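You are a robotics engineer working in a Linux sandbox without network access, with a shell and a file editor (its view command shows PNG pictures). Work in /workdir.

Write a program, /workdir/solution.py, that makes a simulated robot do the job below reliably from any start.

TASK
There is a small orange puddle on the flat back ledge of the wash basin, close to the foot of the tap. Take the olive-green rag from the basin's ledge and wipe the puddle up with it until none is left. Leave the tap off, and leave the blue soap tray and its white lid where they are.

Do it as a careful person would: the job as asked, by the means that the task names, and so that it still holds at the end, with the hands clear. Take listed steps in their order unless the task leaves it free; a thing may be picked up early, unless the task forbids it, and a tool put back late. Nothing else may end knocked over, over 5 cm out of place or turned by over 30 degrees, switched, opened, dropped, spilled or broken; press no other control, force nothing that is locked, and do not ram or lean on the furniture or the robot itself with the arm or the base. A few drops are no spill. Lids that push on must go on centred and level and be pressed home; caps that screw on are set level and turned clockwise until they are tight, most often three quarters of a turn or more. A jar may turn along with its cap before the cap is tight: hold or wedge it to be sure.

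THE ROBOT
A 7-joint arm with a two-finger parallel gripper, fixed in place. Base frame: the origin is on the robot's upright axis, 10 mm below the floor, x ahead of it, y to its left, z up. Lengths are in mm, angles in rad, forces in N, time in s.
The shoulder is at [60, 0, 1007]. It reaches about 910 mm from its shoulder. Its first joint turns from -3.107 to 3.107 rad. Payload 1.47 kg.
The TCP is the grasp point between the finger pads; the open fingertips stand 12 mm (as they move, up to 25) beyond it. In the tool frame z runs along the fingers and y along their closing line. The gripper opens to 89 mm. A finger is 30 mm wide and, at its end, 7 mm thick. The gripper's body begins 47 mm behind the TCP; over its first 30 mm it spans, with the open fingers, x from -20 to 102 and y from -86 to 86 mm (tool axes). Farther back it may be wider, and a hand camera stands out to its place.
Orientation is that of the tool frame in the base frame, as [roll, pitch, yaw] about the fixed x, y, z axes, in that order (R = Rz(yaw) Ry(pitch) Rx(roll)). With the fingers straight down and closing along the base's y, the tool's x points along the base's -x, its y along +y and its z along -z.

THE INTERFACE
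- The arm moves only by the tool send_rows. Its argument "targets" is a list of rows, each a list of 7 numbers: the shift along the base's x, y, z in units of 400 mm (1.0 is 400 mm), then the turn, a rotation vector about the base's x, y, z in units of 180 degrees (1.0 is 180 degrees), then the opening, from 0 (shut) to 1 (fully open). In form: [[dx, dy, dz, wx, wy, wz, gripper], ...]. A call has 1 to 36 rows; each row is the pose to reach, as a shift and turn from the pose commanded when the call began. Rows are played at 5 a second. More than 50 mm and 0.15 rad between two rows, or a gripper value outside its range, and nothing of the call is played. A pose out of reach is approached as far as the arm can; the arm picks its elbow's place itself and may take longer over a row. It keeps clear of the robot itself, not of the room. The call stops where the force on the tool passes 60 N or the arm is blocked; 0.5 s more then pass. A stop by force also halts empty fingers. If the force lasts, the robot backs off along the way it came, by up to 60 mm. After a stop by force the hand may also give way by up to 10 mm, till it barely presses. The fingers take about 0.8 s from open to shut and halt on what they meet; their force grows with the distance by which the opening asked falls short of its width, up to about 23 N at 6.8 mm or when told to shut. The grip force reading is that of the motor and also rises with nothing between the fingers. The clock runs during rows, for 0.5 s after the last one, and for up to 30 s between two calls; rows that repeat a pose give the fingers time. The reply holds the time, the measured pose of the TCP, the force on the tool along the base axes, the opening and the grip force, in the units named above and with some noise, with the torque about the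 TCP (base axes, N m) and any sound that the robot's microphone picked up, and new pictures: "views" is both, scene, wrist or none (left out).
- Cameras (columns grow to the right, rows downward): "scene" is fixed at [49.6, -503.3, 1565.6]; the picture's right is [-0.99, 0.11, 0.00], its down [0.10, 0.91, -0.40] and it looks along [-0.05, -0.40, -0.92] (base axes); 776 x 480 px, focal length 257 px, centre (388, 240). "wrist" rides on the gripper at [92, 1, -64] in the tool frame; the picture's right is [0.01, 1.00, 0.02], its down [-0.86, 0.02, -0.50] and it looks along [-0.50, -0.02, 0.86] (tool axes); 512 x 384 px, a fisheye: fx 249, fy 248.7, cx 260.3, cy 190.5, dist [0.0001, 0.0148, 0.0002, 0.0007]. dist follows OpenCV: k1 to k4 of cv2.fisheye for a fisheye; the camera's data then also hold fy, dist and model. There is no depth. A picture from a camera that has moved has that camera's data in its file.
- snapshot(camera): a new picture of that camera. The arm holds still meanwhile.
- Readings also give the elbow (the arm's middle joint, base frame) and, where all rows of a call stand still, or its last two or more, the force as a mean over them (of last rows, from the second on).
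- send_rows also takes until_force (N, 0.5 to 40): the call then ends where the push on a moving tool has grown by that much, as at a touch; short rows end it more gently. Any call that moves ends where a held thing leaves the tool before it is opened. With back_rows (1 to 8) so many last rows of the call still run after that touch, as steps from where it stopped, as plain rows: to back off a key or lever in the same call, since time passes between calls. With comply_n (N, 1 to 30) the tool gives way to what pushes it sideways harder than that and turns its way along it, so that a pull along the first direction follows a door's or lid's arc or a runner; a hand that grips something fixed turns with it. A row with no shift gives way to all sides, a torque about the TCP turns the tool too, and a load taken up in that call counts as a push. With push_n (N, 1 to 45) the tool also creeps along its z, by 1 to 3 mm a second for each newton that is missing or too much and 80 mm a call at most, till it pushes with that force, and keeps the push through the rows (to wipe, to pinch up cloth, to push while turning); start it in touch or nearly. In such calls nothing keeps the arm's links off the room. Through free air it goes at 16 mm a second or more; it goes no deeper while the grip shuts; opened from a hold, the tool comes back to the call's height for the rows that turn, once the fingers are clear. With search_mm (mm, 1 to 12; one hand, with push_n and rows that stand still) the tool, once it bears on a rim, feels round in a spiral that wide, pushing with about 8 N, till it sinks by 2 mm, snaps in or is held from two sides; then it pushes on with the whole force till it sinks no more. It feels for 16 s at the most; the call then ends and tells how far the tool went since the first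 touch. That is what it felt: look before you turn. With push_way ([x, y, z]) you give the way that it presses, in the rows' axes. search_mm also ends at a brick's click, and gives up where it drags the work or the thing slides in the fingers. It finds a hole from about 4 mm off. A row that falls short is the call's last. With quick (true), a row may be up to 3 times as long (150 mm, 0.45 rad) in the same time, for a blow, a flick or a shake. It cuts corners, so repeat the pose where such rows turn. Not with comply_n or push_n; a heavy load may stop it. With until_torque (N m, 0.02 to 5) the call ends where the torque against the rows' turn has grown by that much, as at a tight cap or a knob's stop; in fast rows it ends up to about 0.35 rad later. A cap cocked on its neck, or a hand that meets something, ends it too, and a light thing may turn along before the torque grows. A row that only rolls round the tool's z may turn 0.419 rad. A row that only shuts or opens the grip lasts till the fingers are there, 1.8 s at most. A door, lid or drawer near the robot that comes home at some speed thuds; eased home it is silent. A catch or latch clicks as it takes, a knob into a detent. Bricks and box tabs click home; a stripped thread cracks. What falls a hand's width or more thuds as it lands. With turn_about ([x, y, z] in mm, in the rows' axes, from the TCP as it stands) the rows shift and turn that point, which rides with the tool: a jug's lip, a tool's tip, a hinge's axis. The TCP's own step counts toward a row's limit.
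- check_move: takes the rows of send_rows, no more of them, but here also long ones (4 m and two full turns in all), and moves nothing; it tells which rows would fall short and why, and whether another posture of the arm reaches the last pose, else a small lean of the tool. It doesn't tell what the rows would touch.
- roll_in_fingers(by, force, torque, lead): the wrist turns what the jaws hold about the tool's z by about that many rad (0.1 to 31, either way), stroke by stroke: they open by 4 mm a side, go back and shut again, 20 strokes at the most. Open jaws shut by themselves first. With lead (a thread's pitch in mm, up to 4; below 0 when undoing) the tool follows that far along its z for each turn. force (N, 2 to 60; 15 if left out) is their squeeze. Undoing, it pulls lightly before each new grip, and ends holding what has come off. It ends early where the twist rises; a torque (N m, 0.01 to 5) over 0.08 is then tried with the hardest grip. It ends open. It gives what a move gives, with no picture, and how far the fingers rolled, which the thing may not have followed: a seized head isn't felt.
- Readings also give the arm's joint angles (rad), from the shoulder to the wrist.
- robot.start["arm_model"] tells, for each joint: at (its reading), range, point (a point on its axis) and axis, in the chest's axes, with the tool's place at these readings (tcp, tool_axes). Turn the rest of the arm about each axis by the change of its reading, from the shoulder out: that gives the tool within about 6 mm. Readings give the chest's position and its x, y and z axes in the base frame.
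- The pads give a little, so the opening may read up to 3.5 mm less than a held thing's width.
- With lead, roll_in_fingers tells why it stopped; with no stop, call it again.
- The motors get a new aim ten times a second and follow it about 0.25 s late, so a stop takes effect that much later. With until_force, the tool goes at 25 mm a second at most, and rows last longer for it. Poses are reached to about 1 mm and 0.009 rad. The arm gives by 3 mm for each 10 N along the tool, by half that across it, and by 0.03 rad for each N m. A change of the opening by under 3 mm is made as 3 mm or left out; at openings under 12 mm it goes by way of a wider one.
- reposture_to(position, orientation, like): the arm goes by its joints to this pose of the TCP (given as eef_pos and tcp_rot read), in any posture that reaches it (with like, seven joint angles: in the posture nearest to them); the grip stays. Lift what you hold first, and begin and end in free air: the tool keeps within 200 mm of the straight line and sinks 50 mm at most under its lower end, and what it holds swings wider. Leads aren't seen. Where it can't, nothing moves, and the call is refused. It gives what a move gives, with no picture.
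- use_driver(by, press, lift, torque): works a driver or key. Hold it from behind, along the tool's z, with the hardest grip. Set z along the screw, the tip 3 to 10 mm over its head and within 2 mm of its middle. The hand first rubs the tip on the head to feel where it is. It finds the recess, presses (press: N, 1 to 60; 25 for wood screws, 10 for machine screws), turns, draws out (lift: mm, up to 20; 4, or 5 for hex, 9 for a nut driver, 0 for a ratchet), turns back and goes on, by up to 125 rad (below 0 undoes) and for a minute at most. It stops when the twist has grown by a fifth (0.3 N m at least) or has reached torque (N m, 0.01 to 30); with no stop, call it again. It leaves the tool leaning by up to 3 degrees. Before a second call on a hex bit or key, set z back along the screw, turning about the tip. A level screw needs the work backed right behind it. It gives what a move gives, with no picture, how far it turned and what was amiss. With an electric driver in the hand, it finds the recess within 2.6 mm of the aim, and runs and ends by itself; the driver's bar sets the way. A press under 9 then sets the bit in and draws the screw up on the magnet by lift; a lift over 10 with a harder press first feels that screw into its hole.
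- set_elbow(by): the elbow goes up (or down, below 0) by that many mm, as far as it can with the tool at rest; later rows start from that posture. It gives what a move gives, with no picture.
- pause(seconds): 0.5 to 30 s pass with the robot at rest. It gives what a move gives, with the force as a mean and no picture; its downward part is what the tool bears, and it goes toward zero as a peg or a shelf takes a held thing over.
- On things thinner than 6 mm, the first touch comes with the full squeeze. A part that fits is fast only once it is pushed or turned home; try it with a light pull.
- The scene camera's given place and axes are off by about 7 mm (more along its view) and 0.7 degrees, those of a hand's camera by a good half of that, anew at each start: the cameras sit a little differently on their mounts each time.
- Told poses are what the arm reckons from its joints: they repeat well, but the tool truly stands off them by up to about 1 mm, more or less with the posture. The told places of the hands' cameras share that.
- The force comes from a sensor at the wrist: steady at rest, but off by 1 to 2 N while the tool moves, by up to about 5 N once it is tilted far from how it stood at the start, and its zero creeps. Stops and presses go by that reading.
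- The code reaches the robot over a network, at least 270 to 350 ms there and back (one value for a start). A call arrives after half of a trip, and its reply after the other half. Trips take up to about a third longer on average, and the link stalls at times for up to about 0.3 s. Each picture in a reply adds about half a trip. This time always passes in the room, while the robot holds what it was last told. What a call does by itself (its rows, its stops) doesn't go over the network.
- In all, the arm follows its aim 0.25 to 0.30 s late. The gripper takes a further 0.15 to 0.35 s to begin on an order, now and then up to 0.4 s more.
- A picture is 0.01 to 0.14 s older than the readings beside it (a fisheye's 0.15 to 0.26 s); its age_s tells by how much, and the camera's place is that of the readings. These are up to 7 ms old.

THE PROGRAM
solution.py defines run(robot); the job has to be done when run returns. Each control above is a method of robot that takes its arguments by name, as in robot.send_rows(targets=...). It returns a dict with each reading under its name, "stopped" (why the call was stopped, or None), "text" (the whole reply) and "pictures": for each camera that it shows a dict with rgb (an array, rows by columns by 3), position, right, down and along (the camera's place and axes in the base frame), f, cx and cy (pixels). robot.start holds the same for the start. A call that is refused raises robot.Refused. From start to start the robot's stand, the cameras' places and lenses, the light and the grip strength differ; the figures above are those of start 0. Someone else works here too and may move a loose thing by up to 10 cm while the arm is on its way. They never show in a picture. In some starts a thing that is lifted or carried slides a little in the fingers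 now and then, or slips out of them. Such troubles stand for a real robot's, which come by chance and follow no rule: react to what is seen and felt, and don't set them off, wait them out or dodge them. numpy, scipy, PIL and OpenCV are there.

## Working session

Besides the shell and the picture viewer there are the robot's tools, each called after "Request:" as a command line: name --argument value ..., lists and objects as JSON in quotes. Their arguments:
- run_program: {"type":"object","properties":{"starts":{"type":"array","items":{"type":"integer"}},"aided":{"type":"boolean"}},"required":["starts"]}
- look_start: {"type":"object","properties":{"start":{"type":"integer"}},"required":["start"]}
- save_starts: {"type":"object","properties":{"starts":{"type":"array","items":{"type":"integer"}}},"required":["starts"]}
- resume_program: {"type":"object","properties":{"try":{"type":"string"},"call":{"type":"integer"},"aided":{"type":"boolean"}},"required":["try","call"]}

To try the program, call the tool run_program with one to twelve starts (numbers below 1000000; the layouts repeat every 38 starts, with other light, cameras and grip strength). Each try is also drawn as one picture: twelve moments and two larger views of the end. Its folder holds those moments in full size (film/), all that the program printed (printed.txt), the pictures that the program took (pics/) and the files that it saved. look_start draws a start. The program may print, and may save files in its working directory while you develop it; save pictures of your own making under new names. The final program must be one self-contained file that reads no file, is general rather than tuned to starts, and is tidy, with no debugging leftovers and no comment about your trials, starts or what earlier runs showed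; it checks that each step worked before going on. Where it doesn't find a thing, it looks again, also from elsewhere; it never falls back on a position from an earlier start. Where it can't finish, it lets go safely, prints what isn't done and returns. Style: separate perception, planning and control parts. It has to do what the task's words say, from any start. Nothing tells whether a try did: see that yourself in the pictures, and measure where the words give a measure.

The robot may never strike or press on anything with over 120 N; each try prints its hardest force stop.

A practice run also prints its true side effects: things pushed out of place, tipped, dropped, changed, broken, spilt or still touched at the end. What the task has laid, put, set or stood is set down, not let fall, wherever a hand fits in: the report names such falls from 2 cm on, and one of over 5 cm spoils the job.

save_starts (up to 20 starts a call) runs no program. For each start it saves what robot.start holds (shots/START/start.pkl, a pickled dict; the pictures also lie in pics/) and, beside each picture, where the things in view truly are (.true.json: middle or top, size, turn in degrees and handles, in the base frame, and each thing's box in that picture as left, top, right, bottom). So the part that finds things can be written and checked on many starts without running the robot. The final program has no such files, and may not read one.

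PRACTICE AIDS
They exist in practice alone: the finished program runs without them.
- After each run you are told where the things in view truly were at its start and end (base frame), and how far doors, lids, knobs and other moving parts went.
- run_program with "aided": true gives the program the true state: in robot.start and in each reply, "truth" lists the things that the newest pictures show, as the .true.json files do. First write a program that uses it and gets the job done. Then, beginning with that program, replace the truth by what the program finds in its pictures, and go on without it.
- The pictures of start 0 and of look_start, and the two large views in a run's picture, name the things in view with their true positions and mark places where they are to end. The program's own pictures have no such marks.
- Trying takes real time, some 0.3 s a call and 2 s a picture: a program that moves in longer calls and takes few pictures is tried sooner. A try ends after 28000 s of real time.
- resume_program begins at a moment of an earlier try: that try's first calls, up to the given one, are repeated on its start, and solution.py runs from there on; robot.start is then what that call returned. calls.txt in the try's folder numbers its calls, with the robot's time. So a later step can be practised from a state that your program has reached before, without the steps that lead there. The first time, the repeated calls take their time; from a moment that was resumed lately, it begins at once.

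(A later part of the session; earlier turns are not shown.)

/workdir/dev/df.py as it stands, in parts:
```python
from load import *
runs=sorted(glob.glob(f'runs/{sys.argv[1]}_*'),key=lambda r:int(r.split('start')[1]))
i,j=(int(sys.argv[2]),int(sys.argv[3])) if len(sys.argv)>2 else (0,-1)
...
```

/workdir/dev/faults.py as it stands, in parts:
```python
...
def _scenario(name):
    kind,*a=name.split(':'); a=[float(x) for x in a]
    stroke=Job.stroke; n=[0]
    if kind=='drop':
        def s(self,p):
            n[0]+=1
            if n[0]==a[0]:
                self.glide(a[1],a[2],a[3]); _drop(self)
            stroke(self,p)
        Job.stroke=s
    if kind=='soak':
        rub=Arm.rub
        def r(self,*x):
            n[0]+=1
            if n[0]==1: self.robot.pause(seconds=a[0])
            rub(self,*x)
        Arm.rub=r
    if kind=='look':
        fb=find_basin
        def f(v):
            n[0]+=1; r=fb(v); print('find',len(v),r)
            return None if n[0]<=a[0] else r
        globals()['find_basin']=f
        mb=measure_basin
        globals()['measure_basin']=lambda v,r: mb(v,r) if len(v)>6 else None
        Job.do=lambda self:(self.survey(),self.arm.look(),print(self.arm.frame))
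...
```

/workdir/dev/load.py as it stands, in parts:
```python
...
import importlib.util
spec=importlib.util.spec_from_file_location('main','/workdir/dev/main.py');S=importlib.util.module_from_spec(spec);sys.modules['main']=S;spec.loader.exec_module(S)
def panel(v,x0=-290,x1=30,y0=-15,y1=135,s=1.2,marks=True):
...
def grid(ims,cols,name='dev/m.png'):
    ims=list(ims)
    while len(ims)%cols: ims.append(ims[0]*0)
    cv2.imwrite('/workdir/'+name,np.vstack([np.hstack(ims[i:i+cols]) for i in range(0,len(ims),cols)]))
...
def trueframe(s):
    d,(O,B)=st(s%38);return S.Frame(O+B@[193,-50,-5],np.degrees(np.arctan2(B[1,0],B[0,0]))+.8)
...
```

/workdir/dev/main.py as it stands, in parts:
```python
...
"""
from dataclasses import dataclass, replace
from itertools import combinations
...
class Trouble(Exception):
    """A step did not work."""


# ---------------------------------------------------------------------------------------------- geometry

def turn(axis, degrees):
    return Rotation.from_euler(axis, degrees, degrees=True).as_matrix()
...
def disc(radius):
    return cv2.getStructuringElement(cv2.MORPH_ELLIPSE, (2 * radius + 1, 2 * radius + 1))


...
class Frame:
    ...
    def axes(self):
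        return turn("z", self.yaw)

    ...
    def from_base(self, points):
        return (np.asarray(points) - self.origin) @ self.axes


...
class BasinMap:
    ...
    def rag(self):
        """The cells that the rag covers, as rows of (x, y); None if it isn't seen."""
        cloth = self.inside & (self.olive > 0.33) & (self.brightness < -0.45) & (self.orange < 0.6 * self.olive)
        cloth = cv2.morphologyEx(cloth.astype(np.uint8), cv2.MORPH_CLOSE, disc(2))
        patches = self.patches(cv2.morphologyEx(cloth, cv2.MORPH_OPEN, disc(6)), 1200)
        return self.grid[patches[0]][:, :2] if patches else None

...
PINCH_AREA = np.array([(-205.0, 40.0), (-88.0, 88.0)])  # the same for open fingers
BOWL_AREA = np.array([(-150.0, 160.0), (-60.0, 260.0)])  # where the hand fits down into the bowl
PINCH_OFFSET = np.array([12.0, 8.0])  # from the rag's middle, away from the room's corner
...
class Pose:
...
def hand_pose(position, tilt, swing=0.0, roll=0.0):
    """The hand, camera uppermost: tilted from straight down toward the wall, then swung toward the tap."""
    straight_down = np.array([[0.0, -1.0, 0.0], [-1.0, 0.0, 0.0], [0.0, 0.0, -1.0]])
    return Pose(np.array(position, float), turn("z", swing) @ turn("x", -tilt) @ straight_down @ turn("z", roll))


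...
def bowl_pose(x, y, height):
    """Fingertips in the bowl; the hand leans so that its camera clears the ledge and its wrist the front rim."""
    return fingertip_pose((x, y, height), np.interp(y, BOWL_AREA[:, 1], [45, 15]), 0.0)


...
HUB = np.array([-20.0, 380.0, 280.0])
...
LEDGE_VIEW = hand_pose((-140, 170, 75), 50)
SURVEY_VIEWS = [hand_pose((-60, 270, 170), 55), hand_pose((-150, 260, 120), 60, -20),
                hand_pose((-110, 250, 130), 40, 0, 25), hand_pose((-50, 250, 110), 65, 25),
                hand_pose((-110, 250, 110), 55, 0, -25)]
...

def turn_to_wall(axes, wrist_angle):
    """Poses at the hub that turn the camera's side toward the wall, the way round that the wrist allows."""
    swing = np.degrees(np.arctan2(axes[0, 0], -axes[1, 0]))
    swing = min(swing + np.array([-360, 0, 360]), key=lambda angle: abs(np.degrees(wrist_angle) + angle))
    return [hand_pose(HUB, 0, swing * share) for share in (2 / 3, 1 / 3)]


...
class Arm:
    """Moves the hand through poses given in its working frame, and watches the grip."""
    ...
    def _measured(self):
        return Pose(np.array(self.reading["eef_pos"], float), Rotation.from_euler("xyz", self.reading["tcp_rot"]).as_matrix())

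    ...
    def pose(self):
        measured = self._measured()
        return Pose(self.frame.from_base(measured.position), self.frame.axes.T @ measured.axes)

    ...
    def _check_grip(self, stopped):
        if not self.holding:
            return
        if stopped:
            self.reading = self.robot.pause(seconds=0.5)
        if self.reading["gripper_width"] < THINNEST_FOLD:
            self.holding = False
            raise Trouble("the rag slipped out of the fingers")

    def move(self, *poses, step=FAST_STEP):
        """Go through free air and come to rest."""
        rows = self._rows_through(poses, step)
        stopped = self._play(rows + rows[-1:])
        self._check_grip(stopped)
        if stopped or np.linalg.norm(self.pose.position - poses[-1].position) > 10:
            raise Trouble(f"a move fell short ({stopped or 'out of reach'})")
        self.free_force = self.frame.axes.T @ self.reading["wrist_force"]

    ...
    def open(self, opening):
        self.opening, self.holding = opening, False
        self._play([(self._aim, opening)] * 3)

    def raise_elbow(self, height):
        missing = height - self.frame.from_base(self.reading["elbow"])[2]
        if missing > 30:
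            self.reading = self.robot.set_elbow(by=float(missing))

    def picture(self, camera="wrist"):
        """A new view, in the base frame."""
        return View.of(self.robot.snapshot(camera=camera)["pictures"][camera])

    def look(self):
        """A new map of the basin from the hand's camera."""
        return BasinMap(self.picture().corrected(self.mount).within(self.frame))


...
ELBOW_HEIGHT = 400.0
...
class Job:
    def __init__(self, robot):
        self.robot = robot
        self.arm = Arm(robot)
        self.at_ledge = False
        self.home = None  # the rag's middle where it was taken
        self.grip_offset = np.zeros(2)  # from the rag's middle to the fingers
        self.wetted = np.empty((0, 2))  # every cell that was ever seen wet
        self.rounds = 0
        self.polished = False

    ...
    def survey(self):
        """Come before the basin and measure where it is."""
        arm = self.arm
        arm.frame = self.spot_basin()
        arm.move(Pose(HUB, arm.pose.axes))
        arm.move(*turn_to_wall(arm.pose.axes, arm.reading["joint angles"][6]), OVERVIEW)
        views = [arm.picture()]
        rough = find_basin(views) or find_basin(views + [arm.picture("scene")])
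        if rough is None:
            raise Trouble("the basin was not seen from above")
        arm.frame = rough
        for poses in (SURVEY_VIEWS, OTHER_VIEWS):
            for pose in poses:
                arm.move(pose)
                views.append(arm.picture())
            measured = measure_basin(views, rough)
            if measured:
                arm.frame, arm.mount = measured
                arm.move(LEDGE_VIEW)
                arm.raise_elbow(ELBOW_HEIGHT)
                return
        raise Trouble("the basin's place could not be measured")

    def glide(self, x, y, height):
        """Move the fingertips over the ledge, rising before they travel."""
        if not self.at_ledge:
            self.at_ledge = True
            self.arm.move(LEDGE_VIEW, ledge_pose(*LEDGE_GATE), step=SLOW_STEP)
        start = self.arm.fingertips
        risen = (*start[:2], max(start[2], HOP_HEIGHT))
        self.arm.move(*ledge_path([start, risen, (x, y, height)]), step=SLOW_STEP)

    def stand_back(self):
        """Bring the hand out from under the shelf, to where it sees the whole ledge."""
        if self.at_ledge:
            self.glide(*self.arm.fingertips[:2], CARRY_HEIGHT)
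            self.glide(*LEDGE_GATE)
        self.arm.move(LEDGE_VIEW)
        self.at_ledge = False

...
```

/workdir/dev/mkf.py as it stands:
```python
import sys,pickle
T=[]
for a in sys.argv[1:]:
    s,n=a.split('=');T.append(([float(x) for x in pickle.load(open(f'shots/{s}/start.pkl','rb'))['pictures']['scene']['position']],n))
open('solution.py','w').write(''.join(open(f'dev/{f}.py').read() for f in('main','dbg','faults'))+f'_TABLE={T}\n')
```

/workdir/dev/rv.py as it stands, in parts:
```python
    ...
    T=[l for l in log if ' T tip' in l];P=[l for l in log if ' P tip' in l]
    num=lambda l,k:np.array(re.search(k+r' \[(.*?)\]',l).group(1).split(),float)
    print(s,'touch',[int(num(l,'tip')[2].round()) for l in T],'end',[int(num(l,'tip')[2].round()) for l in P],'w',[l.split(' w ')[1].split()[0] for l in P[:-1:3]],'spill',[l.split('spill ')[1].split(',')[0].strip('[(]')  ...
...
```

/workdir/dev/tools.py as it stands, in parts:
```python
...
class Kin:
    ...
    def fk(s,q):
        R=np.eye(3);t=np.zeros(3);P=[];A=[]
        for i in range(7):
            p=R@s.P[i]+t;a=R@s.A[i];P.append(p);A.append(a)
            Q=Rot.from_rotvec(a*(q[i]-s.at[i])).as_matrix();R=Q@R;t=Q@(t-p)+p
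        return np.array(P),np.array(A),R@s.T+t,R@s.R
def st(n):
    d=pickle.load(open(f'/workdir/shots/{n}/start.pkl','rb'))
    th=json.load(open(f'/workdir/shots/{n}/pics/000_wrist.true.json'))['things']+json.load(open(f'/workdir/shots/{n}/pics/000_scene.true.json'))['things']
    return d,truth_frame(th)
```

Request:
run_program --starts '[3,7,14,12,5,16,115,63]' --aided true

```text
start 3: the program ran to its end; ended at 25 s after 10 calls; force stops 0; side effects: none; picture: runs/020_start3/film.png
truly, at the start (base frame, mm): wiping rag middle [222.0, -755.0, 849.0], its own corners [[310.0, -729.0, 863.0], [210.0, -839.0, 865.0], [207.0, -835.0, 859.0], [307.0, -730.0, 865.0]], 48% lying open; basin tap middle [348.0, -609.0, 952.0], turned to 0.0 degrees (shut 0.0, open 90.0); soap case lid middle [388.0, -535.0, 858.0], turned 176.0 degrees; soap case middle [464.0, -428.0, 854.0], turned -90.0 degrees
truly, at the end (base frame, mm): wiping rag middle [222.0, -755.0, 849.0], its own corners [[310.0, -729.0, 863.0], [210.0, -839.0, 865.0], [207.0, -835.0, 859.0], [307.0, -730.0, 865.0]], 48% lying open; basin tap middle [348.0, -609.0, 952.0], turned to 0.0 degrees (shut 0.0, open 90.0); soap case lid middle [388.0, -535.0, 858.0], turned 176.0 degrees; soap case middle [464.0, -428.0, 854.0], turned -90.0 degrees
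truly, parts that move: basin tap turns from 0 (shut) to 90 (open) degrees: 0 at the start, 0 to 0 on the way, 0 at the end
Not done: wiping the puddle up, as a move fell short (out of reach).

start 7: the program ran to its end; ended at 217 s after 89 calls; force stops 0; side effects: none; picture: runs/020_start7/film.png
truly, at the start (base frame, mm): wiping rag middle [254.0, -724.0, 840.0], its own corners [[340.0, -697.0, 855.0], [243.0, -808.0, 857.0], [240.0, -805.0, 851.0], [338.0, -698.0, 856.0]], 48% lying open; basin tap middle [377.0, -577.0, 944.0], turned to 0.0 degrees (shut 0.0, open 90.0); soap case lid middle [418.0, -498.0, 850.0], turned 163.0 degrees
truly, at the end (base frame, mm): wiping rag middle [243.0, -714.0, 847.0], its own corners [[226.0, -664.0, 890.0], [182.0, -692.0, 836.0], [188.0, -746.0, 840.0], [282.0, -651.0, 855.0]], 33% lying open; basin tap middle [377.0, -577.0, 944.0], turned to 0.0 degrees (shut 0.0, open 90.0); soap case lid middle [418.0, -498.0, 850.0], turned 163.0 degrees; soap case middle [489.0, -397.0, 846.0], turned -127.0 degrees
truly, parts that move: basin tap turns from 0 (shut) to 90 (open) degrees: 0 at the start, 0 to 0 on the way, 0 at the end
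INJECTED drop at [-90.6 150.7  21.5] width 0.0
Trying again: the rag slipped out of the fingers.
Trying again: the rag is not back at its place.
Done: the puddle is wiped up and the rag is back on the ledge.

start 14: the program ran to its end; ended at 237 s after 93 calls; force stops 0; side effects: none; picture: runs/020_start14/film.png
truly, at the start (base frame, mm): wiping rag middle [209.0, -748.0, 853.0], its own corners [[298.0, -729.0, 868.0], [191.0, -831.0, 870.0], [189.0, -827.0, 864.0], [296.0, -729.0, 869.0]], 48% lying open; basin tap middle [345.0, -612.0, 956.0], turned to 0.0 degrees (shut 0.0, open 90.0); soap case lid middle [392.0, -546.0, 863.0], turned -180.0 degrees
truly, at the end (base frame, mm): wiping rag middle [178.0, -610.0, 726.0], its own corners [[132.0, -612.0, 737.0], [123.0, -596.0, 733.0], [135.0, -592.0, 727.0], [147.0, -621.0, 736.0]], 18% lying open; basin tap middle [345.0, -612.0, 956.0], turned to 0.0 degrees (shut 0.0, open 90.0); soap case lid middle [392.0, -546.0, 863.0], turned -180.0 degrees; soap case middle [456.0, -432.0, 859.0], turned -98.0 degrees
truly, parts that move: basin tap turns from 0 (shut) to 90 (open) degrees: 0 at the start, 0 to 0 on the way, 0 at the end
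INJECTED drop at [-170.5  135.7   21.4] width 0.0
Trying again: the rag slipped out of the fingers.
Trying again: the fingers caught no fold.
Trying again: the fingers caught no fold.
Trying again: the fingers caught no fold.
Trying again: the fingers caught no fold.
Trying again: the fingers caught no fold.
Trying again: the fingers caught no fold.
Not done: wiping the puddle up, as the fingers caught no fold.

start 12: the program ran to its end; ended at 208 s after 77 calls; force stops 0; side effects: none; picture: runs/020_start12/film.png
truly, at the start (base frame, mm): wiping rag middle [767.0, 183.0, 854.0], its own corners [[749.0, 272.0, 868.0], [850.0, 164.0, 870.0], [846.0, 162.0, 864.0], [750.0, 270.0, 869.0]], 48% lying open; soap case middle [458.0, 443.0, 859.0], turned -7.0 degrees; basin tap middle [632.0, 320.0, 957.0], turned to 0.0 degrees (shut 0.0, open 90.0); soap case lid middle [559.0, 370.0, 863.0], turned -104.0 degrees
truly, at the end (base frame, mm): wiping rag middle [766.0, 185.0, 860.0], its own corners [[738.0, 175.0, 854.0], [782.0, 132.0, 863.0], [803.0, 134.0, 865.0], [750.0, 140.0, 851.0]], 24% lying open; basin tap middle [632.0, 320.0, 957.0], turned to 0.0 degrees (shut 0.0, open 90.0); soap case lid middle [559.0, 370.0, 863.0], turned -104.0 degrees; soap case middle [458.0, 443.0, 859.0], turned -7.0 degrees
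truly, parts that move: basin tap turns from 0 (shut) to 90 (open) degrees: 0 at the start, 0 to 0 on the way, 0 at the end
INJECTED drop at [-130.1  150.3   23.5] width 0.0
Trying again: the rag slipped out of the fingers.
Done: the puddle is wiped up and the rag is back on the ledge.

start 5: the program ran to its end; ended at 184 s after 75 calls; force stops 0; side effects: none; picture: runs/020_start5/film.png
truly, at the start (base frame, mm): wiping rag middle [662.0, -460.0, 850.0], its own corners [[716.0, -387.0, 864.0], [704.0, -534.0, 867.0], [700.0, -533.0, 860.0], [715.0, -389.0, 866.0]], 48% lying open; basin tap middle [672.0, -269.0, 953.0], turned to 0.0 degrees (shut 0.0, open 90.0); soap case middle [651.0, -55.0, 855.0], turned -63.0 degrees; soap case lid middle [659.0, -182.0, 859.0], turned -155.0 degrees
truly, at the end (base frame, mm): wiping rag middle [647.0, -458.0, 851.0], its own corners [[702.0, -443.0, 849.0], [679.0, -533.0, 861.0], [668.0, -531.0, 854.0], [706.0, -435.0, 847.0]], 46% lying open; basin tap middle [672.0, -269.0, 953.0], turned to 0.0 degrees (shut 0.0, open 90.0); soap case lid middle [659.0, -182.0, 859.0], turned -155.0 degrees; soap case middle [651.0, -55.0, 855.0], turned -63.0 degrees
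truly, parts that move: basin tap turns from 0 (shut) to 90 (open) degrees: 0 at the start, 0 to 0 on the way, 0 at the end
INJECTED drop at [-120.   111.8   24.4] width 0.0
Trying again: the rag slipped out of the fingers.
Done: the puddle is wiped up and the rag is back on the ledge.

start 16: the program ran to its end; ended at 187 s after 80 calls; force stops 0; side effects: none; picture: runs/020_start16/film.png
truly, at the start (base frame, mm): wiping rag middle [114.0, -795.0, 847.0], its own corners [[205.0, -783.0, 862.0], [89.0, -876.0, 864.0], [87.0, -872.0, 858.0], [202.0, -784.0, 863.0]], 48% lying open
truly, at the end (base frame, mm): wiping rag middle [127.0, -779.0, 856.0], its own corners [[194.0, -730.0, 846.0], [146.0, -828.0, 891.0], [155.0, -817.0, 890.0], [105.0, -709.0, 874.0]], 29% lying open; basin tap middle [261.0, -671.0, 950.0], turned to 0.0 degrees (shut 0.0, open 90.0); soap case lid middle [302.0, -612.0, 857.0], turned 164.0 degrees; soap case middle [392.0, -507.0, 853.0], turned -118.0 degrees
truly, parts that move: basin tap turns from 0 (shut) to 90 (open) degrees: 0 at the start, 0 to 0 on the way, 0 at the end
INJECTED drop at [-74.6 103.9  31.2] width 0.0
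Trying again: the rag slipped out of the fingers.
Done: the puddle is wiped up and the rag is back on the ledge.

start 115: the program ran to its end; ended at 93 s after 33 calls; force stops 0; side effects: none; picture: runs/020_start115/film.png
truly, at the start (base frame, mm): wiping rag middle [161.0, -782.0, 838.0], its own corners [[251.0, -768.0, 852.0], [139.0, -864.0, 855.0], [137.0, -861.0, 848.0], [248.0, -768.0, 854.0]], 48% lying open; basin tap middle [303.0, -653.0, 941.0], turned to 0.0 degrees (shut 0.0, open 90.0); soap case lid middle [342.0, -583.0, 847.0], turned 162.0 degrees; soap case middle [437.0, -485.0, 843.0], turned -123.0 degrees
truly, at the end (base frame, mm): wiping rag middle [161.0, -782.0, 838.0], its own corners [[251.0, -768.0, 852.0], [139.0, -864.0, 855.0], [137.0, -861.0, 848.0], [248.0, -768.0, 854.0]], 48% lying open; basin tap middle [303.0, -653.0, 941.0], turned to 0.0 degrees (shut 0.0, open 90.0); soap case lid middle [342.0, -583.0, 847.0], turned 162.0 degrees; soap case middle [437.0, -485.0, 843.0], turned -123.0 degrees
truly, parts that move: basin tap turns from 0 (shut) to 90 (open) degrees: 0 at the start, 0 to 0 on the way, 0 at the end
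find 2 Frame(origin=array([ 331. , -696.9,  840. ]), yaw=np.float64(40.0))
find 4 Frame(origin=array([ 341.9, -699.1,  820. ]), yaw=np.float64(44.0))
find 2 Frame(origin=array([ 331. , -708.9,  820. ]), yaw=np.float64(40.0))
find 6 Frame(origin=array([ 341.9, -699.1,  820. ]), yaw=np.float64(44.0))
find 2 Frame(origin=array([ 353.9, -699.1,  820. ]), yaw=np.float64(44.0))
find 8 Frame(origin=array([ 341.9, -699.1,  820. ]), yaw=np.float64(44.0))
find 2 Frame(origin=array([ 343. , -696.9,  820. ]), yaw=np.float64(40.0))
find 10 Frame(origin=array([ 341.9, -699.1,  820. ]), yaw=np.float64(44.0))
find 1 Frame(origin=array([ 353.9, -675.1,  820. ]), yaw=np.float64(44.0))
Frame(origin=array([ 337.5, -691.6,  834. ]), yaw=np.float64(41.57844574081376))
Done: the puddle is wiped up and the rag is back on the ledge.

start 63: the program ran to its end; ended at 50 s after 24 calls; force stops 0; side effects: none; picture: runs/020_start63/film.png
truly, at the start (base frame, mm): wiping rag middle [148.0, -751.0, 837.0], its own corners [[238.0, -738.0, 851.0], [124.0, -832.0, 853.0], [122.0, -829.0, 847.0], [235.0, -738.0, 853.0]], 48% lying open; basin tap middle [292.0, -624.0, 940.0], turned to 0.0 degrees (shut 0.0, open 90.0); soap case middle [434.0, -464.0, 842.0], turned -108.0 degrees; soap case lid middle [337.0, -556.0, 846.0], turned 168.0 degrees
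truly, at the end (base frame, mm): wiping rag middle [148.0, -751.0, 837.0], its own corners [[238.0, -738.0, 851.0], [124.0, -832.0, 853.0], [122.0, -829.0, 847.0], [235.0, -738.0, 853.0]], 48% lying open; basin tap middle [292.0, -624.0, 940.0], turned to 0.0 degrees (shut 0.0, open 90.0); soap case lid middle [337.0, -556.0, 846.0], turned 168.0 degrees; soap case middle [434.0, -464.0, 842.0], turned -108.0 degrees
truly, parts that move: basin tap turns from 0 (shut) to 90 (open) degrees: 0 at the start, 0 to 0 on the way, 0 at the end
find 2 None
find 4 Frame(origin=array([ 341.9, -663.1,  840. ]), yaw=np.float64(44.0))
find 1 Frame(origin=array([ 341.9, -651.1,  820. ]), yaw=np.float64(44.0))
Frame(origin=array([ 324.9, -663.3,  832. ]), yaw=np.float64(40.5989773327246))
Done: the puddle is wiped up and the rag is back on the ledge.
```

```bash
cd /workdir; cut -c1-220 runs/020_start3/log.txt; echo; head -8 runs/019_start3/log.txt | sed 's/ F .* elb/ elb/'; echo; grep -A7 -m1 "LOOK 3" runs/020_start14/log.txt | sed 's/ elb.*q \[[^]]*\]//' | cut -c1-170; for s in 7 12; do grep -A6 -m1 "LOOK 3" runs/020_start$s/log.txt | sed 's/ elb.*q \[[^]]*\]//' | cut -c1-110; done
```

```text
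t5.5 n3 - tip [ -9.9 368.6 255.6] F [-0.2 -0.2 -0.1] w 88.9 0.1 elb [268. 688. 464.] q [-1.447, -0.243, -0.037, 1.857, -0.009, 1.527, 1.66] 
t11.3 n24 - tip [-19.9 348.3 231.2] F [-0.1 -0.1  0. ] w 88.9 0.0 elb [270. 795. 438.] q [-1.042, -0.578, -0.485, 2.328, 0.204, 0.899, -0.871] 
t17.7 n5 - tip [-60.4 258.4 143.7] F [-0.1 -0.1  0. ] w 88.9 0.1 elb [160. 753. 462.] q [-0.278, -0.431, -1.147, 2.435, 0.99, 0.293, -1.686] 
t20.1 n4 - tip [-154.3  246.7   93.9] F [-0.3 -0.1 -0.1] w 88.9 0.0 elb [ -3. 770. 320.] q [0.304, -1.117, -1.478, 2.292, 1.052, -0.552, -2.021] 
t22.8 n6 - tip [-103.8  244.1  102.5] F [-0.2 -0.3 -0.2] w 88.9 0.0 elb [-27. 684. 299.] q [0.641, -1.208, -1.407, 1.67, 1.988, -0.99, -2.756] 
t25.3 n9 - tip [-76.4 239.6  93.6] F [-0.1  0.  -0.3] w 88.9 0.0 elb [-45. 680. 137.] q [0.695, -1.841, -0.983, 1.833, 1.595, -1.286, -3.07] 

t5.4 n3 - tip [-10.  369.  255.4] elb [269. 689. 464.] q [-1.447, -0.244, -0.037, 1.857, -0.009, 1.527, 1.658] 
t10.9 n23 - tip [-20.2 347.8 231.6] elb [271. 794. 438.] q [-1.047, -0.576, -0.48, 2.327, 0.208, 0.897, -0.878] 
t17.4 n5 - tip [-60.  258.1 143.1] elb [160. 753. 462.] q [-0.276, -0.431, -1.148, 2.435, 1.002, 0.291, -1.698] 
t19.8 n4 - tip [-154.2  246.8   93.8] elb [ -2. 770. 321.] q [0.302, -1.114, -1.482, 2.295, 1.042, -0.55, -2.007] 
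t22.4 n5 - tip [-103.8  244.4  102.6] elb [166. 656. 472.] q [0.564, -0.164, -2.061, 2.192, 0.787, 0.489, -1.007] 
t25.6 n8 - tip [-43.3 235.1  85.9] elb [ 84. 715. 433.] q [0.337, -0.518, -1.92, 2.22, 1.016, 0.761, -2.171] 
t28.1 n5 - tip [-116.4  237.2   84.6] elb [108. 702. 449.] q [0.325, -0.429, -1.798, 2.257, 1.211, 0.312, -2.438] 
t32.3 n5 - tip [-139.6  160.2   47.8] elb [ 92. 625. 400.] q [0.883, -0.522, -2.274, 1.96, 0.867, 0.309, -1.632] 

LOOK 3 rag (1830, array([-131.4,  168.1])) spill [(8, [-40.0, 76.0], [-38.0, 78.0])]
t91.9 n3 - tip [-128.   173.5   46.8] F [ 0.7 -0.1  0.4] w 62.4 0.0 
t102.6 n55 T tip [-127.2  172.3 -121. ] F [ 1.2 -0.2  1.8] w 62.4 0.1 stopped in row 9: the force on the tool changed by as much as was asked; the commanded pose now lies
t107.6 n14 P tip [-127.8  166.7 -126.2] F [2.3 0.8 2.9] w 53.5 0.2 stopped in row 5: the arm was blocked (forearm on something outside); the commanded pose is now the mea
t110.5 n10 - tip [-128.4  173.    45.1] F [ 0.4 -0.1  0.6] w 0.0 21.1 
t113.0 n3 - tip [-128.5  172.9   45. ] F [0.3 0.  0.5] w 62.8 0.0 
t114.6 n3 - tip [-139.5  160.5   47.4] F [0.8 0.1 0.7] w 62.8 0.0 
LOOK 4 rag (1692, array([-126.5,  164.9])) spill [(9, [-40.0, 76.0], [-38.0, 79.0])]
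LOOK 3 rag (6766, array([-128. ,  188.2])) spill []
t89.0 n4 - tip [-116.   204.9   46.2] F [0.2 0.3 0.5] w 62.2 0.0 
t99.9 n55 T tip [-115.5  204.4 -127.1] F [0.3 0.4 1.2] w 62.5 0.5 stopped in row 10: the force on the tool cha
t111.9 n14 P tip [-114.1  202.4 -135.3] F [3.  0.6 8.3] w 3.0 17.4 
t115.0 n11 - tip [-117.   206.8   42.3] F [-0.   0.5  0.3] w 3.0 17.2 
t117.2 n7 - tip [-159.8  110.1   44.8] F [0.1 1.  0.3] w 3.0 16.6 
t119.2 n6 - tip [-204.8   62.1   34.4] F [-0.2  0.9  0.3] w 3.0 17.7 
LOOK 3 rag (3273, array([-125.9,  178.3])) spill [(4213, [-111.0, 25.0], [-35.0, 96.0])]
t75.4 n4 - tip [-118.3  192.    45.3] F [-0.5 -0.9 -0.9] w 61.7 0.1 
t86.1 n55 T tip [-117.6  191.3 -123.1] F [ 0.7 -0.9  1.1] w 61.7 0.1 stopped in row 9: the force on the tool c
t110.2 n14 P tip [-117.7  190.4 -129.8] F [ 2.1 -0.2  7. ] w 7.8 22.0 
t113.0 n10 - tip [-117.3  193.1   41.6] F [-0.4 -0.7 -0.9] w 7.8 21.3 
t115.3 n7 - tip [-159.9  109.5   45.4] F [-0.3 -1.3 -1.2] w 7.8 21.6 
t117.3 n6 - tip [-204.9   61.7   34.3] F [-0.6 -1.2 -1.1] w 7.8 21.8 
```

```bash
cd /workdir; cat > dev/t.py <<'E'
from load import *
import re
num=lambda l,k:np.array(re.search(k+r' \[(.*?)\]',l).group(1).replace(',',' ').split(),float)
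for r in sorted(glob.glob('runs/01[134]_*')):
    log=open(r+'/log.txt').read().split('LOOK')[0].strip().split('\n')[-8:-1]
    s=int(r.split('start')[1])
    if s>30: continue
    print('%2d'%s,'elbZ',[int(num(l,'elb')[2]) for l in log],'elbX min',min(int(num(l,'elb')[0]) for l in log),'q6',[round(float(num(l,' q')[5]),1) for l in log],'q4max',max(num(l,' q')[3] for l in log))
E
python3 dev/t.py
```

```text
14 elbZ [462, 423, 415, 384, 456, 340, 389] elbX min 6 q6 [1.5, 0.9, 0.1, -0.4, 0.4, 0.4, 0.0] q4max 2.576
15 elbZ [460, 440, 460, 461, 462, 454, 461] elbX min 171 q6 [1.5, 1.0, 0.6, 0.4, 0.6, 1.2, 0.7] q4max 2.498
16 elbZ [484, 480, 463, 448, 449, 436, 447] elbX min 178 q6 [1.5, 0.9, 0.6, 0.5, 0.7, 1.2, 0.7] q4max 2.285
17 elbZ [463, 442, 462, 456, 459, 450, 456] elbX min 156 q6 [1.5, 0.9, 0.4, 0.4, 0.5, 1.2, 0.6] q4max 2.419
18 elbZ [483, 481, 481, 458, 460, 444, 457] elbX min 183 q6 [1.5, 0.9, 0.7, 0.6, 0.7, 1.3, 0.8] q4max 2.246
19 elbZ [482, 460, 481, 477, 479, 464, 475] elbX min 179 q6 [1.5, 0.9, 0.6, 0.5, 0.6, 1.3, 0.8] q4max 2.468
 2 elbZ [464, 458, 483, 464, 467, 450, 462] elbX min 181 q6 [1.5, 1.0, 0.6, 0.5, 0.7, 1.3, 0.8] q4max 2.304
21 elbZ [463, 434, 447, 353, 480, 422, 435] elbX min -14 q6 [1.5, 0.9, 0.2, -0.5, 0.5, 0.6, 0.1] q4max 2.58
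22 elbZ [458, 434, 484, 474, 476, 464, 473] elbX min 163 q6 [1.6, 1.0, 0.6, 0.5, 0.6, 1.2, 0.7] q4max 2.426
 3 elbZ [465, 451, 481, 470, 473, 456, 469] elbX min 183 q6 [1.5, 1.0, 0.5, 0.6, 0.7, 1.3, 0.8] q4max 2.398
 6 elbZ [463, 433, 431, 365, 460, 402, 419] elbX min 30 q6 [1.5, 0.9, 0.3, -0.4, 0.6, 0.7, 0.2] q4max 2.531
 7 elbZ [463, 434, 445, 358, 480, 413, 427] elbX min -20 q6 [1.5, 0.9, 0.1, -0.5, 0.5, 0.6, 0.1] q4max 2.597
 1 elbZ [448, 484, 468, 470, 456, 467, 415] elbX min 162 q6 [0.9, 0.6, 0.5, 0.6, 1.2, 0.7, 0.7] q4max 2.349
10 elbZ [328, 304, 447, 355, 157, 253, 257] elbX min -52 q6 [1.1, 0.4, -0.5, 0.5, 0.7, 0.4, 0.4] q4max 2.615
13 elbZ [339, 296, 427, 336, 146, 237, 259] elbX min -40 q6 [1.0, 0.4, -0.5, 0.6, 0.7, 0.4, 0.4] q4max 2.531
 2 elbZ [454, 483, 467, 470, 453, 465, 402] elbX min 185 q6 [1.0, 0.6, 0.6, 0.7, 1.3, 0.8, 0.8] q4max 2.347
21 elbZ [426, 436, 377, 478, 375, 408, 405] elbX min 2 q6 [0.9, 0.1, -0.5, 0.5, 0.5, 0.0, 0.1] q4max 2.608
 4 elbZ [426, 450, 358, 481, 436, 442, 416] elbX min -80 q6 [0.8, -0.0, -0.7, 0.4, 0.5, 0.0, 0.1] q4max 2.623
 5 elbZ [422, 411, 384, 451, 329, 381, 382] elbX min 15 q6 [0.8, 0.2, -0.3, 0.4, 0.5, 0.1, 0.1] q4max 2.541
 9 elbZ [381, 415, 443, 456, 291, 404, 404] elbX min -81 q6 [0.9, -0.0, -0.6, 0.2, 0.2, -0.1, -0.1] q4max 2.836
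```

```bash
cd /workdir; cat > dev/jr.py <<'E'
from load import *
import re
num=lambda l,k:np.array(re.search(k+r' \[(.*?)\]',l).group(1).replace(',',' ').split(),float)
for r in sorted(glob.glob(f'runs/{sys.argv[1]}_*')):
    t=open(r+'/log.txt').read()
    t=t[t.index('LOOK'):] if len(sys.argv)<3 else t[t.index('\n'):t.index('LOOK')]
    log=[l for l in t.split('\n') if ' q [' in l]
    Q=np.array([num(l,' q') for l in log]);E=np.array([num(l,'elb') for l in log])
    print(r.split('start')[1].rjust(3),' '.join('%4.1f:%4.1f'%(Q[:,i].min(),Q[:,i].max()) for i in range(7)),'elb',E.min(0)[[0,2]].astype(int))
E
python3 dev/jr.py '01[34]'
cat > dev/t.py <<'E'
from load import *
for s in range(26):
    T=trueframe(s);print(s,T.from_base([60,0,1007]).round().astype(int).tolist(),int(T.yaw),end='; ')
E
python3 dev/t.py
```

```text
  1 -1.4:-1.3  0.4: 1.0 -0.4:-0.1  1.1: 1.9  1.1: 1.5  0.6: 1.2 -2.1:-1.6 elb [ 98 298]
 10  0.5: 1.0 -1.1:-0.6 -2.2:-1.8  1.6: 2.3 -0.0: 0.5  0.0: 0.7 -1.6:-1.0 elb [-50 291]
 13  0.5: 1.1 -1.1:-0.7 -2.3:-1.9  1.5: 2.2 -0.0: 0.4  0.1: 0.8 -1.6:-1.0 elb [-33 285]
  2 -1.4:-1.1  0.5: 1.0 -0.6:-0.2  1.0: 1.8  1.2: 1.6  0.7: 1.4 -2.1:-1.7 elb [122 284]
 21  1.2: 1.7 -1.0:-0.6 -2.3:-1.9  1.5: 2.2  0.1: 0.7  0.1: 0.8 -1.7:-1.1 elb [-38 296]
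  4  1.4: 2.1 -0.9:-0.4 -2.4:-1.9  1.5: 2.2  0.3: 1.2 -0.0: 0.7 -1.8:-1.1 elb [-76 313]
  5  1.3: 1.8 -1.1:-0.6 -2.3:-1.9  1.4: 2.1 -0.1: 0.4  0.1: 0.8 -1.5:-0.9 elb [-35 266]
  9  1.3: 1.8 -1.2:-0.6 -2.2:-1.8  1.9: 2.5 -0.4:-0.0 -0.2: 0.5 -1.2:-0.6 elb [-156  273]
 44  0.6: 1.1 -1.0:-0.6 -2.3:-1.9  1.5: 2.1  0.1: 0.6  0.1: 0.8 -1.6:-1.1 elb [-29 284]
 45  0.6: 1.2 -1.0:-0.6 -2.3:-1.9  1.5: 2.1  0.1: 0.6  0.1: 0.8 -1.6:-1.1 elb [-26 292]
 49 -0.2: 0.4  0.3: 0.9 -1.1:-0.4  1.4: 2.1  1.4: 1.9  0.6: 1.4 -2.2:-1.8 elb [106 324]
 50  2.1: 2.6 -1.1:-0.6 -2.2:-1.9  1.6: 2.3 -0.1: 0.4 -0.0: 0.6 -1.4:-0.8 elb [-94 274]
 52 -1.3:-1.1  0.3: 0.8 -0.5:-0.2  1.3: 2.0  1.2: 1.6  0.6: 1.2 -2.1:-1.7 elb [ 99 316]
 53 -1.2:-1.0  0.3: 0.8 -0.5:-0.3  1.4: 2.0  1.2: 1.7  0.6: 1.2 -2.2:-1.8 elb [104 343]
 54 -1.4:-1.1  0.5: 1.0 -0.7:-0.3  1.0: 1.8  1.2: 1.7  0.7: 1.4 -2.1:-1.6 elb [119 280]
 55  0.7: 1.3 -1.0:-0.5 -2.5:-2.0  1.4: 2.1  0.2: 0.9  0.1: 0.8 -1.7:-1.1 elb [-31 288]
 60  0.7: 1.2 -1.1:-0.7 -2.3:-2.0  1.4: 2.1 -0.1: 0.4  0.1: 0.8 -1.6:-1.0 elb [-26 273]
 61 -1.4:-1.2  0.4: 0.9 -0.4:-0.2  1.2: 1.9  1.2: 1.6  0.6: 1.2 -2.1:-1.7 elb [ 88 315]
 62 -1.5:-1.3  0.4: 0.9 -0.5:-0.1  1.1: 1.9  1.1: 1.5  0.7: 1.3 -2.1:-1.6 elb [111 293]
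 63  0.4: 0.9 -1.2:-0.7 -2.2:-1.9  1.4: 2.1 -0.3: 0.1  0.1: 0.8 -1.4:-0.8 elb [-47 249]
0 [226, 653, 156] 46; 1 [251, 705, 174] 41; 2 [283, 690, 173] 44; 3 [263, 676, 163] 48; 4 [147, 708, 161] 89; 5 [229, 683, 162] 86; 6 [222, 680, 157] 45; 7 [233, 670, 172] 49; 8 [178, 647, 174] 90; 9 [116, 660, 171] 93; 10 [218, 644, 166] 50; 11 [198, 685, 175] 95; 12 [166, 689, 158] 133; 13 [230, 658, 172] 48; 14 [224, 692, 159] 44; 15 [226, 665, 170] 50; 16 [271, 701, 165] 39; 17 [209, 704, 161] 46; 18 [292, 701, 171] 39; 19 [237, 655, 175] 41; 20 [183, 638, 176] 41; 21 [215, 673, 172] 82; 22 [239, 673, 173] 51; 23 [221, 707, 168] 41; 24 [269, 685, 157] 38; 25 [233, 678, 175] 40; 
```

```bash
cd /workdir; cat > dev/ik.py <<'E'
from load import *
def kin(s):
    d,_=st(s);T=trueframe(s);return Kin(d,T.origin,T.axes),np.array(d['joint angles'],float)
def follow(K,q,poses,w=None):
    out=[];path=[]
    for p in poses:
        _,_,t0,R0=K.fk(q);rv=Rot.from_matrix(p.axes@R0.T).as_rotvec();n=int(max(np.linalg.norm(p.position-t0)/15,np.linalg.norm(rv)/.05))+1
        for k in range(1,n+1):
            tp=t0+(p.position-t0)*k/n;tR=Rot.from_rotvec(rv*k/n).as_matrix()@R0
            for _ in range(3):
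                P,A,t,R=K.fk(q);J=np.vstack([np.cross(A,t-P).T/1000,A.T*.3])
                e=np.r_[(tp-t)/1000,Rot.from_matrix(tR@R.T).as_rotvec()*.3]
                q=q+J.T@np.linalg.solve(J@J.T+1e-5*np.eye(6),e)
            path.append(np.r_[q,np.linalg.svd(J)[1][-1]])
        out.append((q.copy(),K.fk(q)[0][3]))
    return out,np.array(path)
def sim(s,poses):
    K,q=kin(s);R=K.fk(q)[3]
    o,_=follow(K,q,[S.Pose(S.HUB,R)]);q=o[-1][0]
    o,_=follow(K,q,S.turn_to_wall(R,q[6])+[poses[0]])
    return follow(K,o[-1][0],poses)
if __name__=='__main__':
    H=S.hand_pose
    C={'old':[S.OVERVIEW]+S.SURVEY_VIEWS+[S.LEDGE_VIEW],
     'new':[S.OVERVIEW,H((-150,260,150),40,-10),H((-110,250,130),35,0,25),H((-30,250,110),55,15),H((-70,240,70),55,10,-25),H((-130,220,80),45,0),S.LEDGE_VIEW]}
    for n,P in C.items():
        for s in(3,10,13,20,9,4,0,18):
            o,p=sim(s,P)
            print(n,s,'elbZ',[int(e[2]) for q,e in o],'q6',[round(float(q[5]),1) for q,e in o],'q5 %.1f %.1f q7 %.1f %.1f sv %.3f'%(p[:,4].min(),p[:,4].max(),p[:,6].min(),p[:,6].max(),p[:,7].min()))
E
python3 dev/ik.py
```

```text
old 3 elbZ [439, 450, 441, 439, 426, 440, 385] q6 [0.9, 0.5, 0.7, 0.9, 1.5, 0.9, 1.0] q5 0.3 1.9 q7 -2.5 -0.9 sv 0.046
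old 10 elbZ [264, 199, 198, 241, 78, 140, 154] q6 [1.3, 0.7, 0.5, 0.9, 0.9, 0.8, 0.8] q5 -2.0 -0.8 q7 -0.7 0.6 sv 0.079
old 13 elbZ [358, 351, 410, 400, 209, 320, 339] q6 [1.0, 0.2, -0.4, 0.4, 0.6, 0.2, 0.1] q5 -0.9 -0.4 q7 -1.0 -0.1 sv 0.076
old 20 elbZ [381, 393, 409, 446, 293, 379, 392] q6 [0.9, 0.1, -0.4, 0.3, 0.4, 0.0, -0.0] q5 -0.2 0.2 q7 -1.4 -0.5 sv 0.079
old 9 elbZ [358, 400, 447, 438, 278, 400, 404] q6 [0.9, 0.0, -0.6, 0.2, 0.2, -0.2, -0.2] q5 -0.5 -0.1 q7 -1.0 -0.2 sv 0.044
old 4 elbZ [417, 428, 379, 455, 408, 416, 414] q6 [0.8, 0.0, -0.6, 0.4, 0.5, -0.0, 0.1] q5 0.2 1.3 q7 -2.3 -0.6 sv 0.033
old 0 elbZ [421, 443, 450, 451, 445, 450, 421] q6 [1.0, 0.5, 0.4, 0.6, 1.2, 0.7, 0.7] q5 0.4 1.9 q7 -2.5 -1.0 sv 0.060
old 18 elbZ [462, 465, 444, 444, 429, 442, 394] q6 [0.9, 0.7, 0.6, 0.8, 1.3, 0.8, 0.8] q5 0.4 1.9 q7 -2.4 -1.1 sv 0.082
new 3 elbZ [439, 450, 449, 455, 440, 427, 407] q6 [0.9, 0.6, 0.7, 0.9, 0.9, 0.8, 0.8] q5 0.3 1.5 q7 -2.6 -0.9 sv 0.085
new 10 elbZ [264, 266, 278, 161, 141, 203, 187] q6 [1.3, 0.9, 0.9, 0.7, 0.7, 0.8, 0.6] q5 -1.5 -0.8 q7 -0.7 0.4 sv 0.097
new 13 elbZ [358, 398, 408, 300, 280, 358, 338] q6 [1.0, 0.4, 0.5, 0.3, 0.2, 0.2, 0.1] q5 -0.9 -0.4 q7 -1.0 -0.1 sv 0.088
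new 20 elbZ [381, 449, 456, 369, 354, 418, 393] q6 [0.9, 0.3, 0.4, 0.2, 0.0, 0.1, -0.0] q5 -0.2 0.2 q7 -1.5 -0.5 sv 0.073
new 9 elbZ [358, 440, 445, 374, 374, 423, 405] q6 [0.9, 0.3, 0.4, -0.0, -0.2, -0.0, -0.2] q5 -0.5 -0.1 q7 -1.1 -0.1 sv 0.084
new 4 elbZ [417, 457, 457, 456, 453, 446, 428] q6 [0.8, 0.4, 0.5, 0.5, 0.6, 0.5, 0.6] q5 0.2 1.7 q7 -2.6 -0.6 sv 0.061
new 0 elbZ [421, 451, 451, 452, 447, 440, 425] q6 [1.0, 0.6, 0.7, 0.8, 0.8, 0.6, 0.7] q5 0.4 1.5 q7 -2.6 -0.9 sv 0.088
new 18 elbZ [462, 445, 444, 453, 435, 421, 398] q6 [0.9, 0.7, 0.8, 0.9, 0.9, 0.7, 0.7] q5 0.4 1.5 q7 -2.6 -1.0 sv 0.102
```

```bash
cd /workdir; cat > dev/t.py <<'E'
from ik import *
import re
num=lambda l,k:np.array(re.search(k+r' \[(.*?)\]',l).group(1).replace(',',' ').split(),float)
for s in(14,12,7,5,16):
    L=[l for l in open(f'runs/020_start{s}/log.txt') if ' P tip' in l and num(l,'tip')[2]<-50]
    if not L: continue
    l=L[0];K,_=kin(s);P,A,t,R=K.fk(num(l,' q'));print(s,num(l,'tip'),num(l,' q'),P[3:].round().tolist(),A[5].round(2).tolist())
im=cv2.imread('runs/020_start14/film.png');a=im[200:600];t=[a[r*200+20:r*200+130,c*320+110:c*320+240] for r in range(2) for c in range(4)]
grid([cv2.resize(x,None,fx=2.3,fy=2.3,interpolation=cv2.INTER_CUBIC) for x in t],4)
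E
python3 dev/t.py; ls runs/020_start14/film
```

```text
14 [-127.8  166.7 -126.2] [ 0.9 -0.9 -2.3  2.1  0.2 -0.1 -1.2] [[-21.0, 616.0, 310.0], [-53.0, 361.0, 70.0], [-53.0, 361.0, 70.0], [-125.0, 277.0, 15.0]] [0.34, -0.7, 0.63]
12 [-117.7  190.4 -129.8] [ 0.8  0.7 -0.7  2.1  1.8  0.6 -2. ] [[149.0, 472.0, 361.0], [-49.0, 312.0, 119.0], [-49.0, 312.0, 119.0], [-118.0, 282.0, 22.0]] [-0.43, -0.73, 0.53]
7 [-114.1  202.4 -135.3] [ 1.1 -0.8 -2.5  2.1  0.3  0.  -1.2] [[16.0, 582.0, 356.0], [-45.0, 361.0, 90.0], [-45.0, 361.0, 90.0], [-115.0, 285.0, 23.0]] [0.38, -0.79, 0.49]
16 [ -59.2  172.4 -135.9] [-1.3  0.7 -0.2  1.9  1.7  0.5 -2.2] [[161.0, 500.0, 354.0], [-1.0, 309.0, 107.0], [-1.0, 309.0, 107.0], [-63.0, 277.0, 6.0]] [-0.55, -0.64, 0.54]
00_0s.png
01_12s.png
02_29s.png
03_41s.png
04_71s.png
05_82s.png
06_108s.png
07_125s.png
08_156s.png
09_177s.png
10_212s.png
11_237s.png
```

View /workdir/dev/m.png

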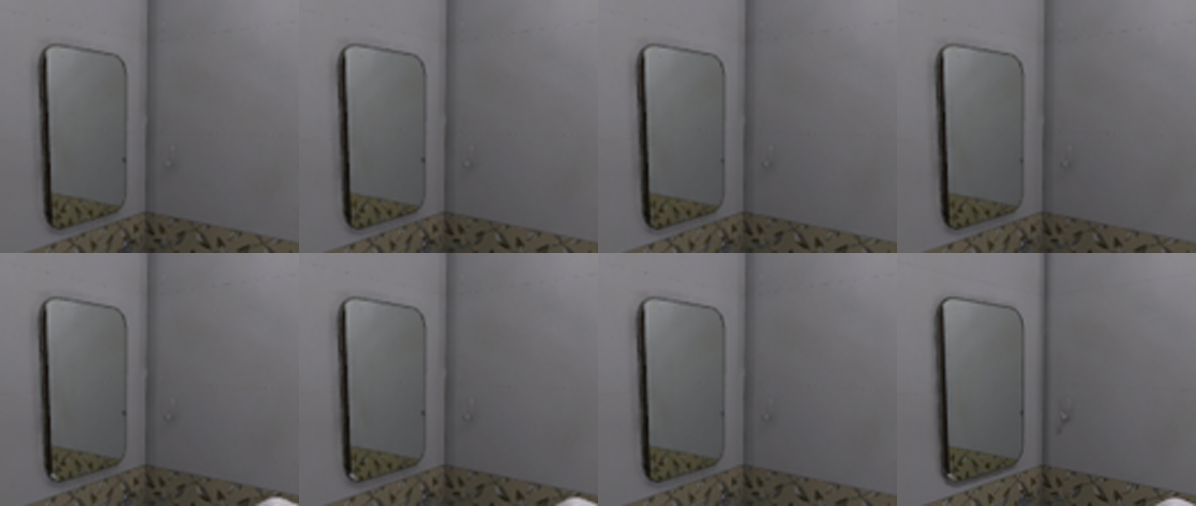

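```bash
cd /workdir; python3 - <<'E'
s=open('dev/main.py').read()
def rep(a,b):
    global s
    assert s.count(a)==1,(s.count(a),a); s=s.replace(a,b)
rep("[(-150.0, 160.0), (-60.0, 260.0)]","[(-150.0, 180.0), (-60.0, 260.0)]")
rep("BOWL_AREA[:, 1], [45, 15]","BOWL_AREA[:, 1], [32, 15]")
rep("disc(6)), 1200)","disc(6)), 700)")
a=s.index('SURVEY_VIEWS = [');b=s.index('def turn_to_wall')
s=s[:a]+'''SURVEY_VIEWS = [hand_pose((-150, 270, 150), 40, -10, -15), hand_pose((-100, 255, 130), 35, 0, 30),
                hand_pose((-30, 255, 120), 55, 15, 20), hand_pose((-80, 250, 85), 55, 5, -10),
                hand_pose((-140, 225, 85), 45)]
OTHER_VIEWS = [hand_pose((-160, 280, 180), 45), hand_pose((-20, 270, 150), 45, -20),
               hand_pose((-90, 250, 110), 55, 10, 15)]


'''+s[b:]
rep('''    """A step did not work."""
''','''    """A step did not work."""


class OutOfReach(Trouble):
    """The arm can't get to a pose from its present posture."""
''')
rep('''        if stopped or np.linalg.norm(self.pose.position - poses[-1].position) > 10:
            raise Trouble(f"a move fell short ({stopped or 'out of reach'})")
''','''        if stopped:
            raise Trouble(f"a move was stopped ({stopped})")
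        if np.linalg.norm(self.pose.position - poses[-1].position) > 8:
            self._aim = self._measured()
            raise OutOfReach("a move fell short")
''')
rep('''    def picture(self, camera''','''    def resume_posture(self, reading):
        """Go by the joints to the pose and posture of an earlier reading."""
        self.reading = self.robot.reposture_to(position=reading["eef_pos"], orientation=reading["tcp_rot"],
                                               like=reading["joint angles"])
        self._aim, self._aim_is_exact = self._measured(), False

    def picture(self, camera''')
rep('''        views = [arm.picture()]
''','''        arm.raise_elbow(ELBOW_HEIGHT)
        self.overview_reading = arm.reading
        views = [arm.picture()]
''')
rep('''                arm.move(pose)
                views.append''','''                self.visit(pose)
                views.append''')
rep('''                arm.move(LEDGE_VIEW)
                arm.raise_elbow''','''                self.visit(LEDGE_VIEW)
                arm.raise_elbow''')
rep('''    def glide(self''','''    def unwind(self):
        """Take the hand up into free air and bring the arm back to the posture that it had there."""
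        with suppress(OutOfReach):
            if self.at_ledge:
                self.stand_back()
        with suppress(OutOfReach):
            self.arm.move(Pose(HUB, self.arm.pose.axes))
        self.at_ledge = False
        self.arm.resume_posture(self.overview_reading)

    def visit(self, pose):
        """Go to a pose before the basin."""
        try:
            self.arm.move(pose)
        except OutOfReach:
            self.unwind()
            self.arm.move(pose)

    def glide(self''')
rep("from dataclasses","from contextlib import suppress\nfrom dataclasses")
rep("        self.at_ledge = False\n        self.home","        self.overview_reading = None\n        self.at_ledge = False\n        self.home")
open('dev/main.py','w').write(s)
f=open('dev/faults.py').read()
f=f.replace("    if kind=='look':","""    if kind=='surv':
        Job.do=lambda self:(self.survey(),self.arm.look())
    if kind=='wind':
        SURVEY_VIEWS[2]=hand_pose((-50,250,130),60,25,-a[0])
        mv=Arm.move
        def m(self,*p,**k):
            try: mv(self,*p,**k)
            except Trouble as e: print(repr(e),self.reading['text'][:420].replace('\\n',' | ')); raise
        Arm.move=m
        Job.do=lambda self:(self.survey(),self.arm.look())
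    if kind=='look':""")
open('dev/faults.py','w').write(f)
E
python3 dev/mkf.py 3=surv 9=surv 10=surv 13=surv 20=surv 4=surv 8=surv 0=surv 25=surv 18=wind:60 2=wind:90
```

```text
(no output)
```

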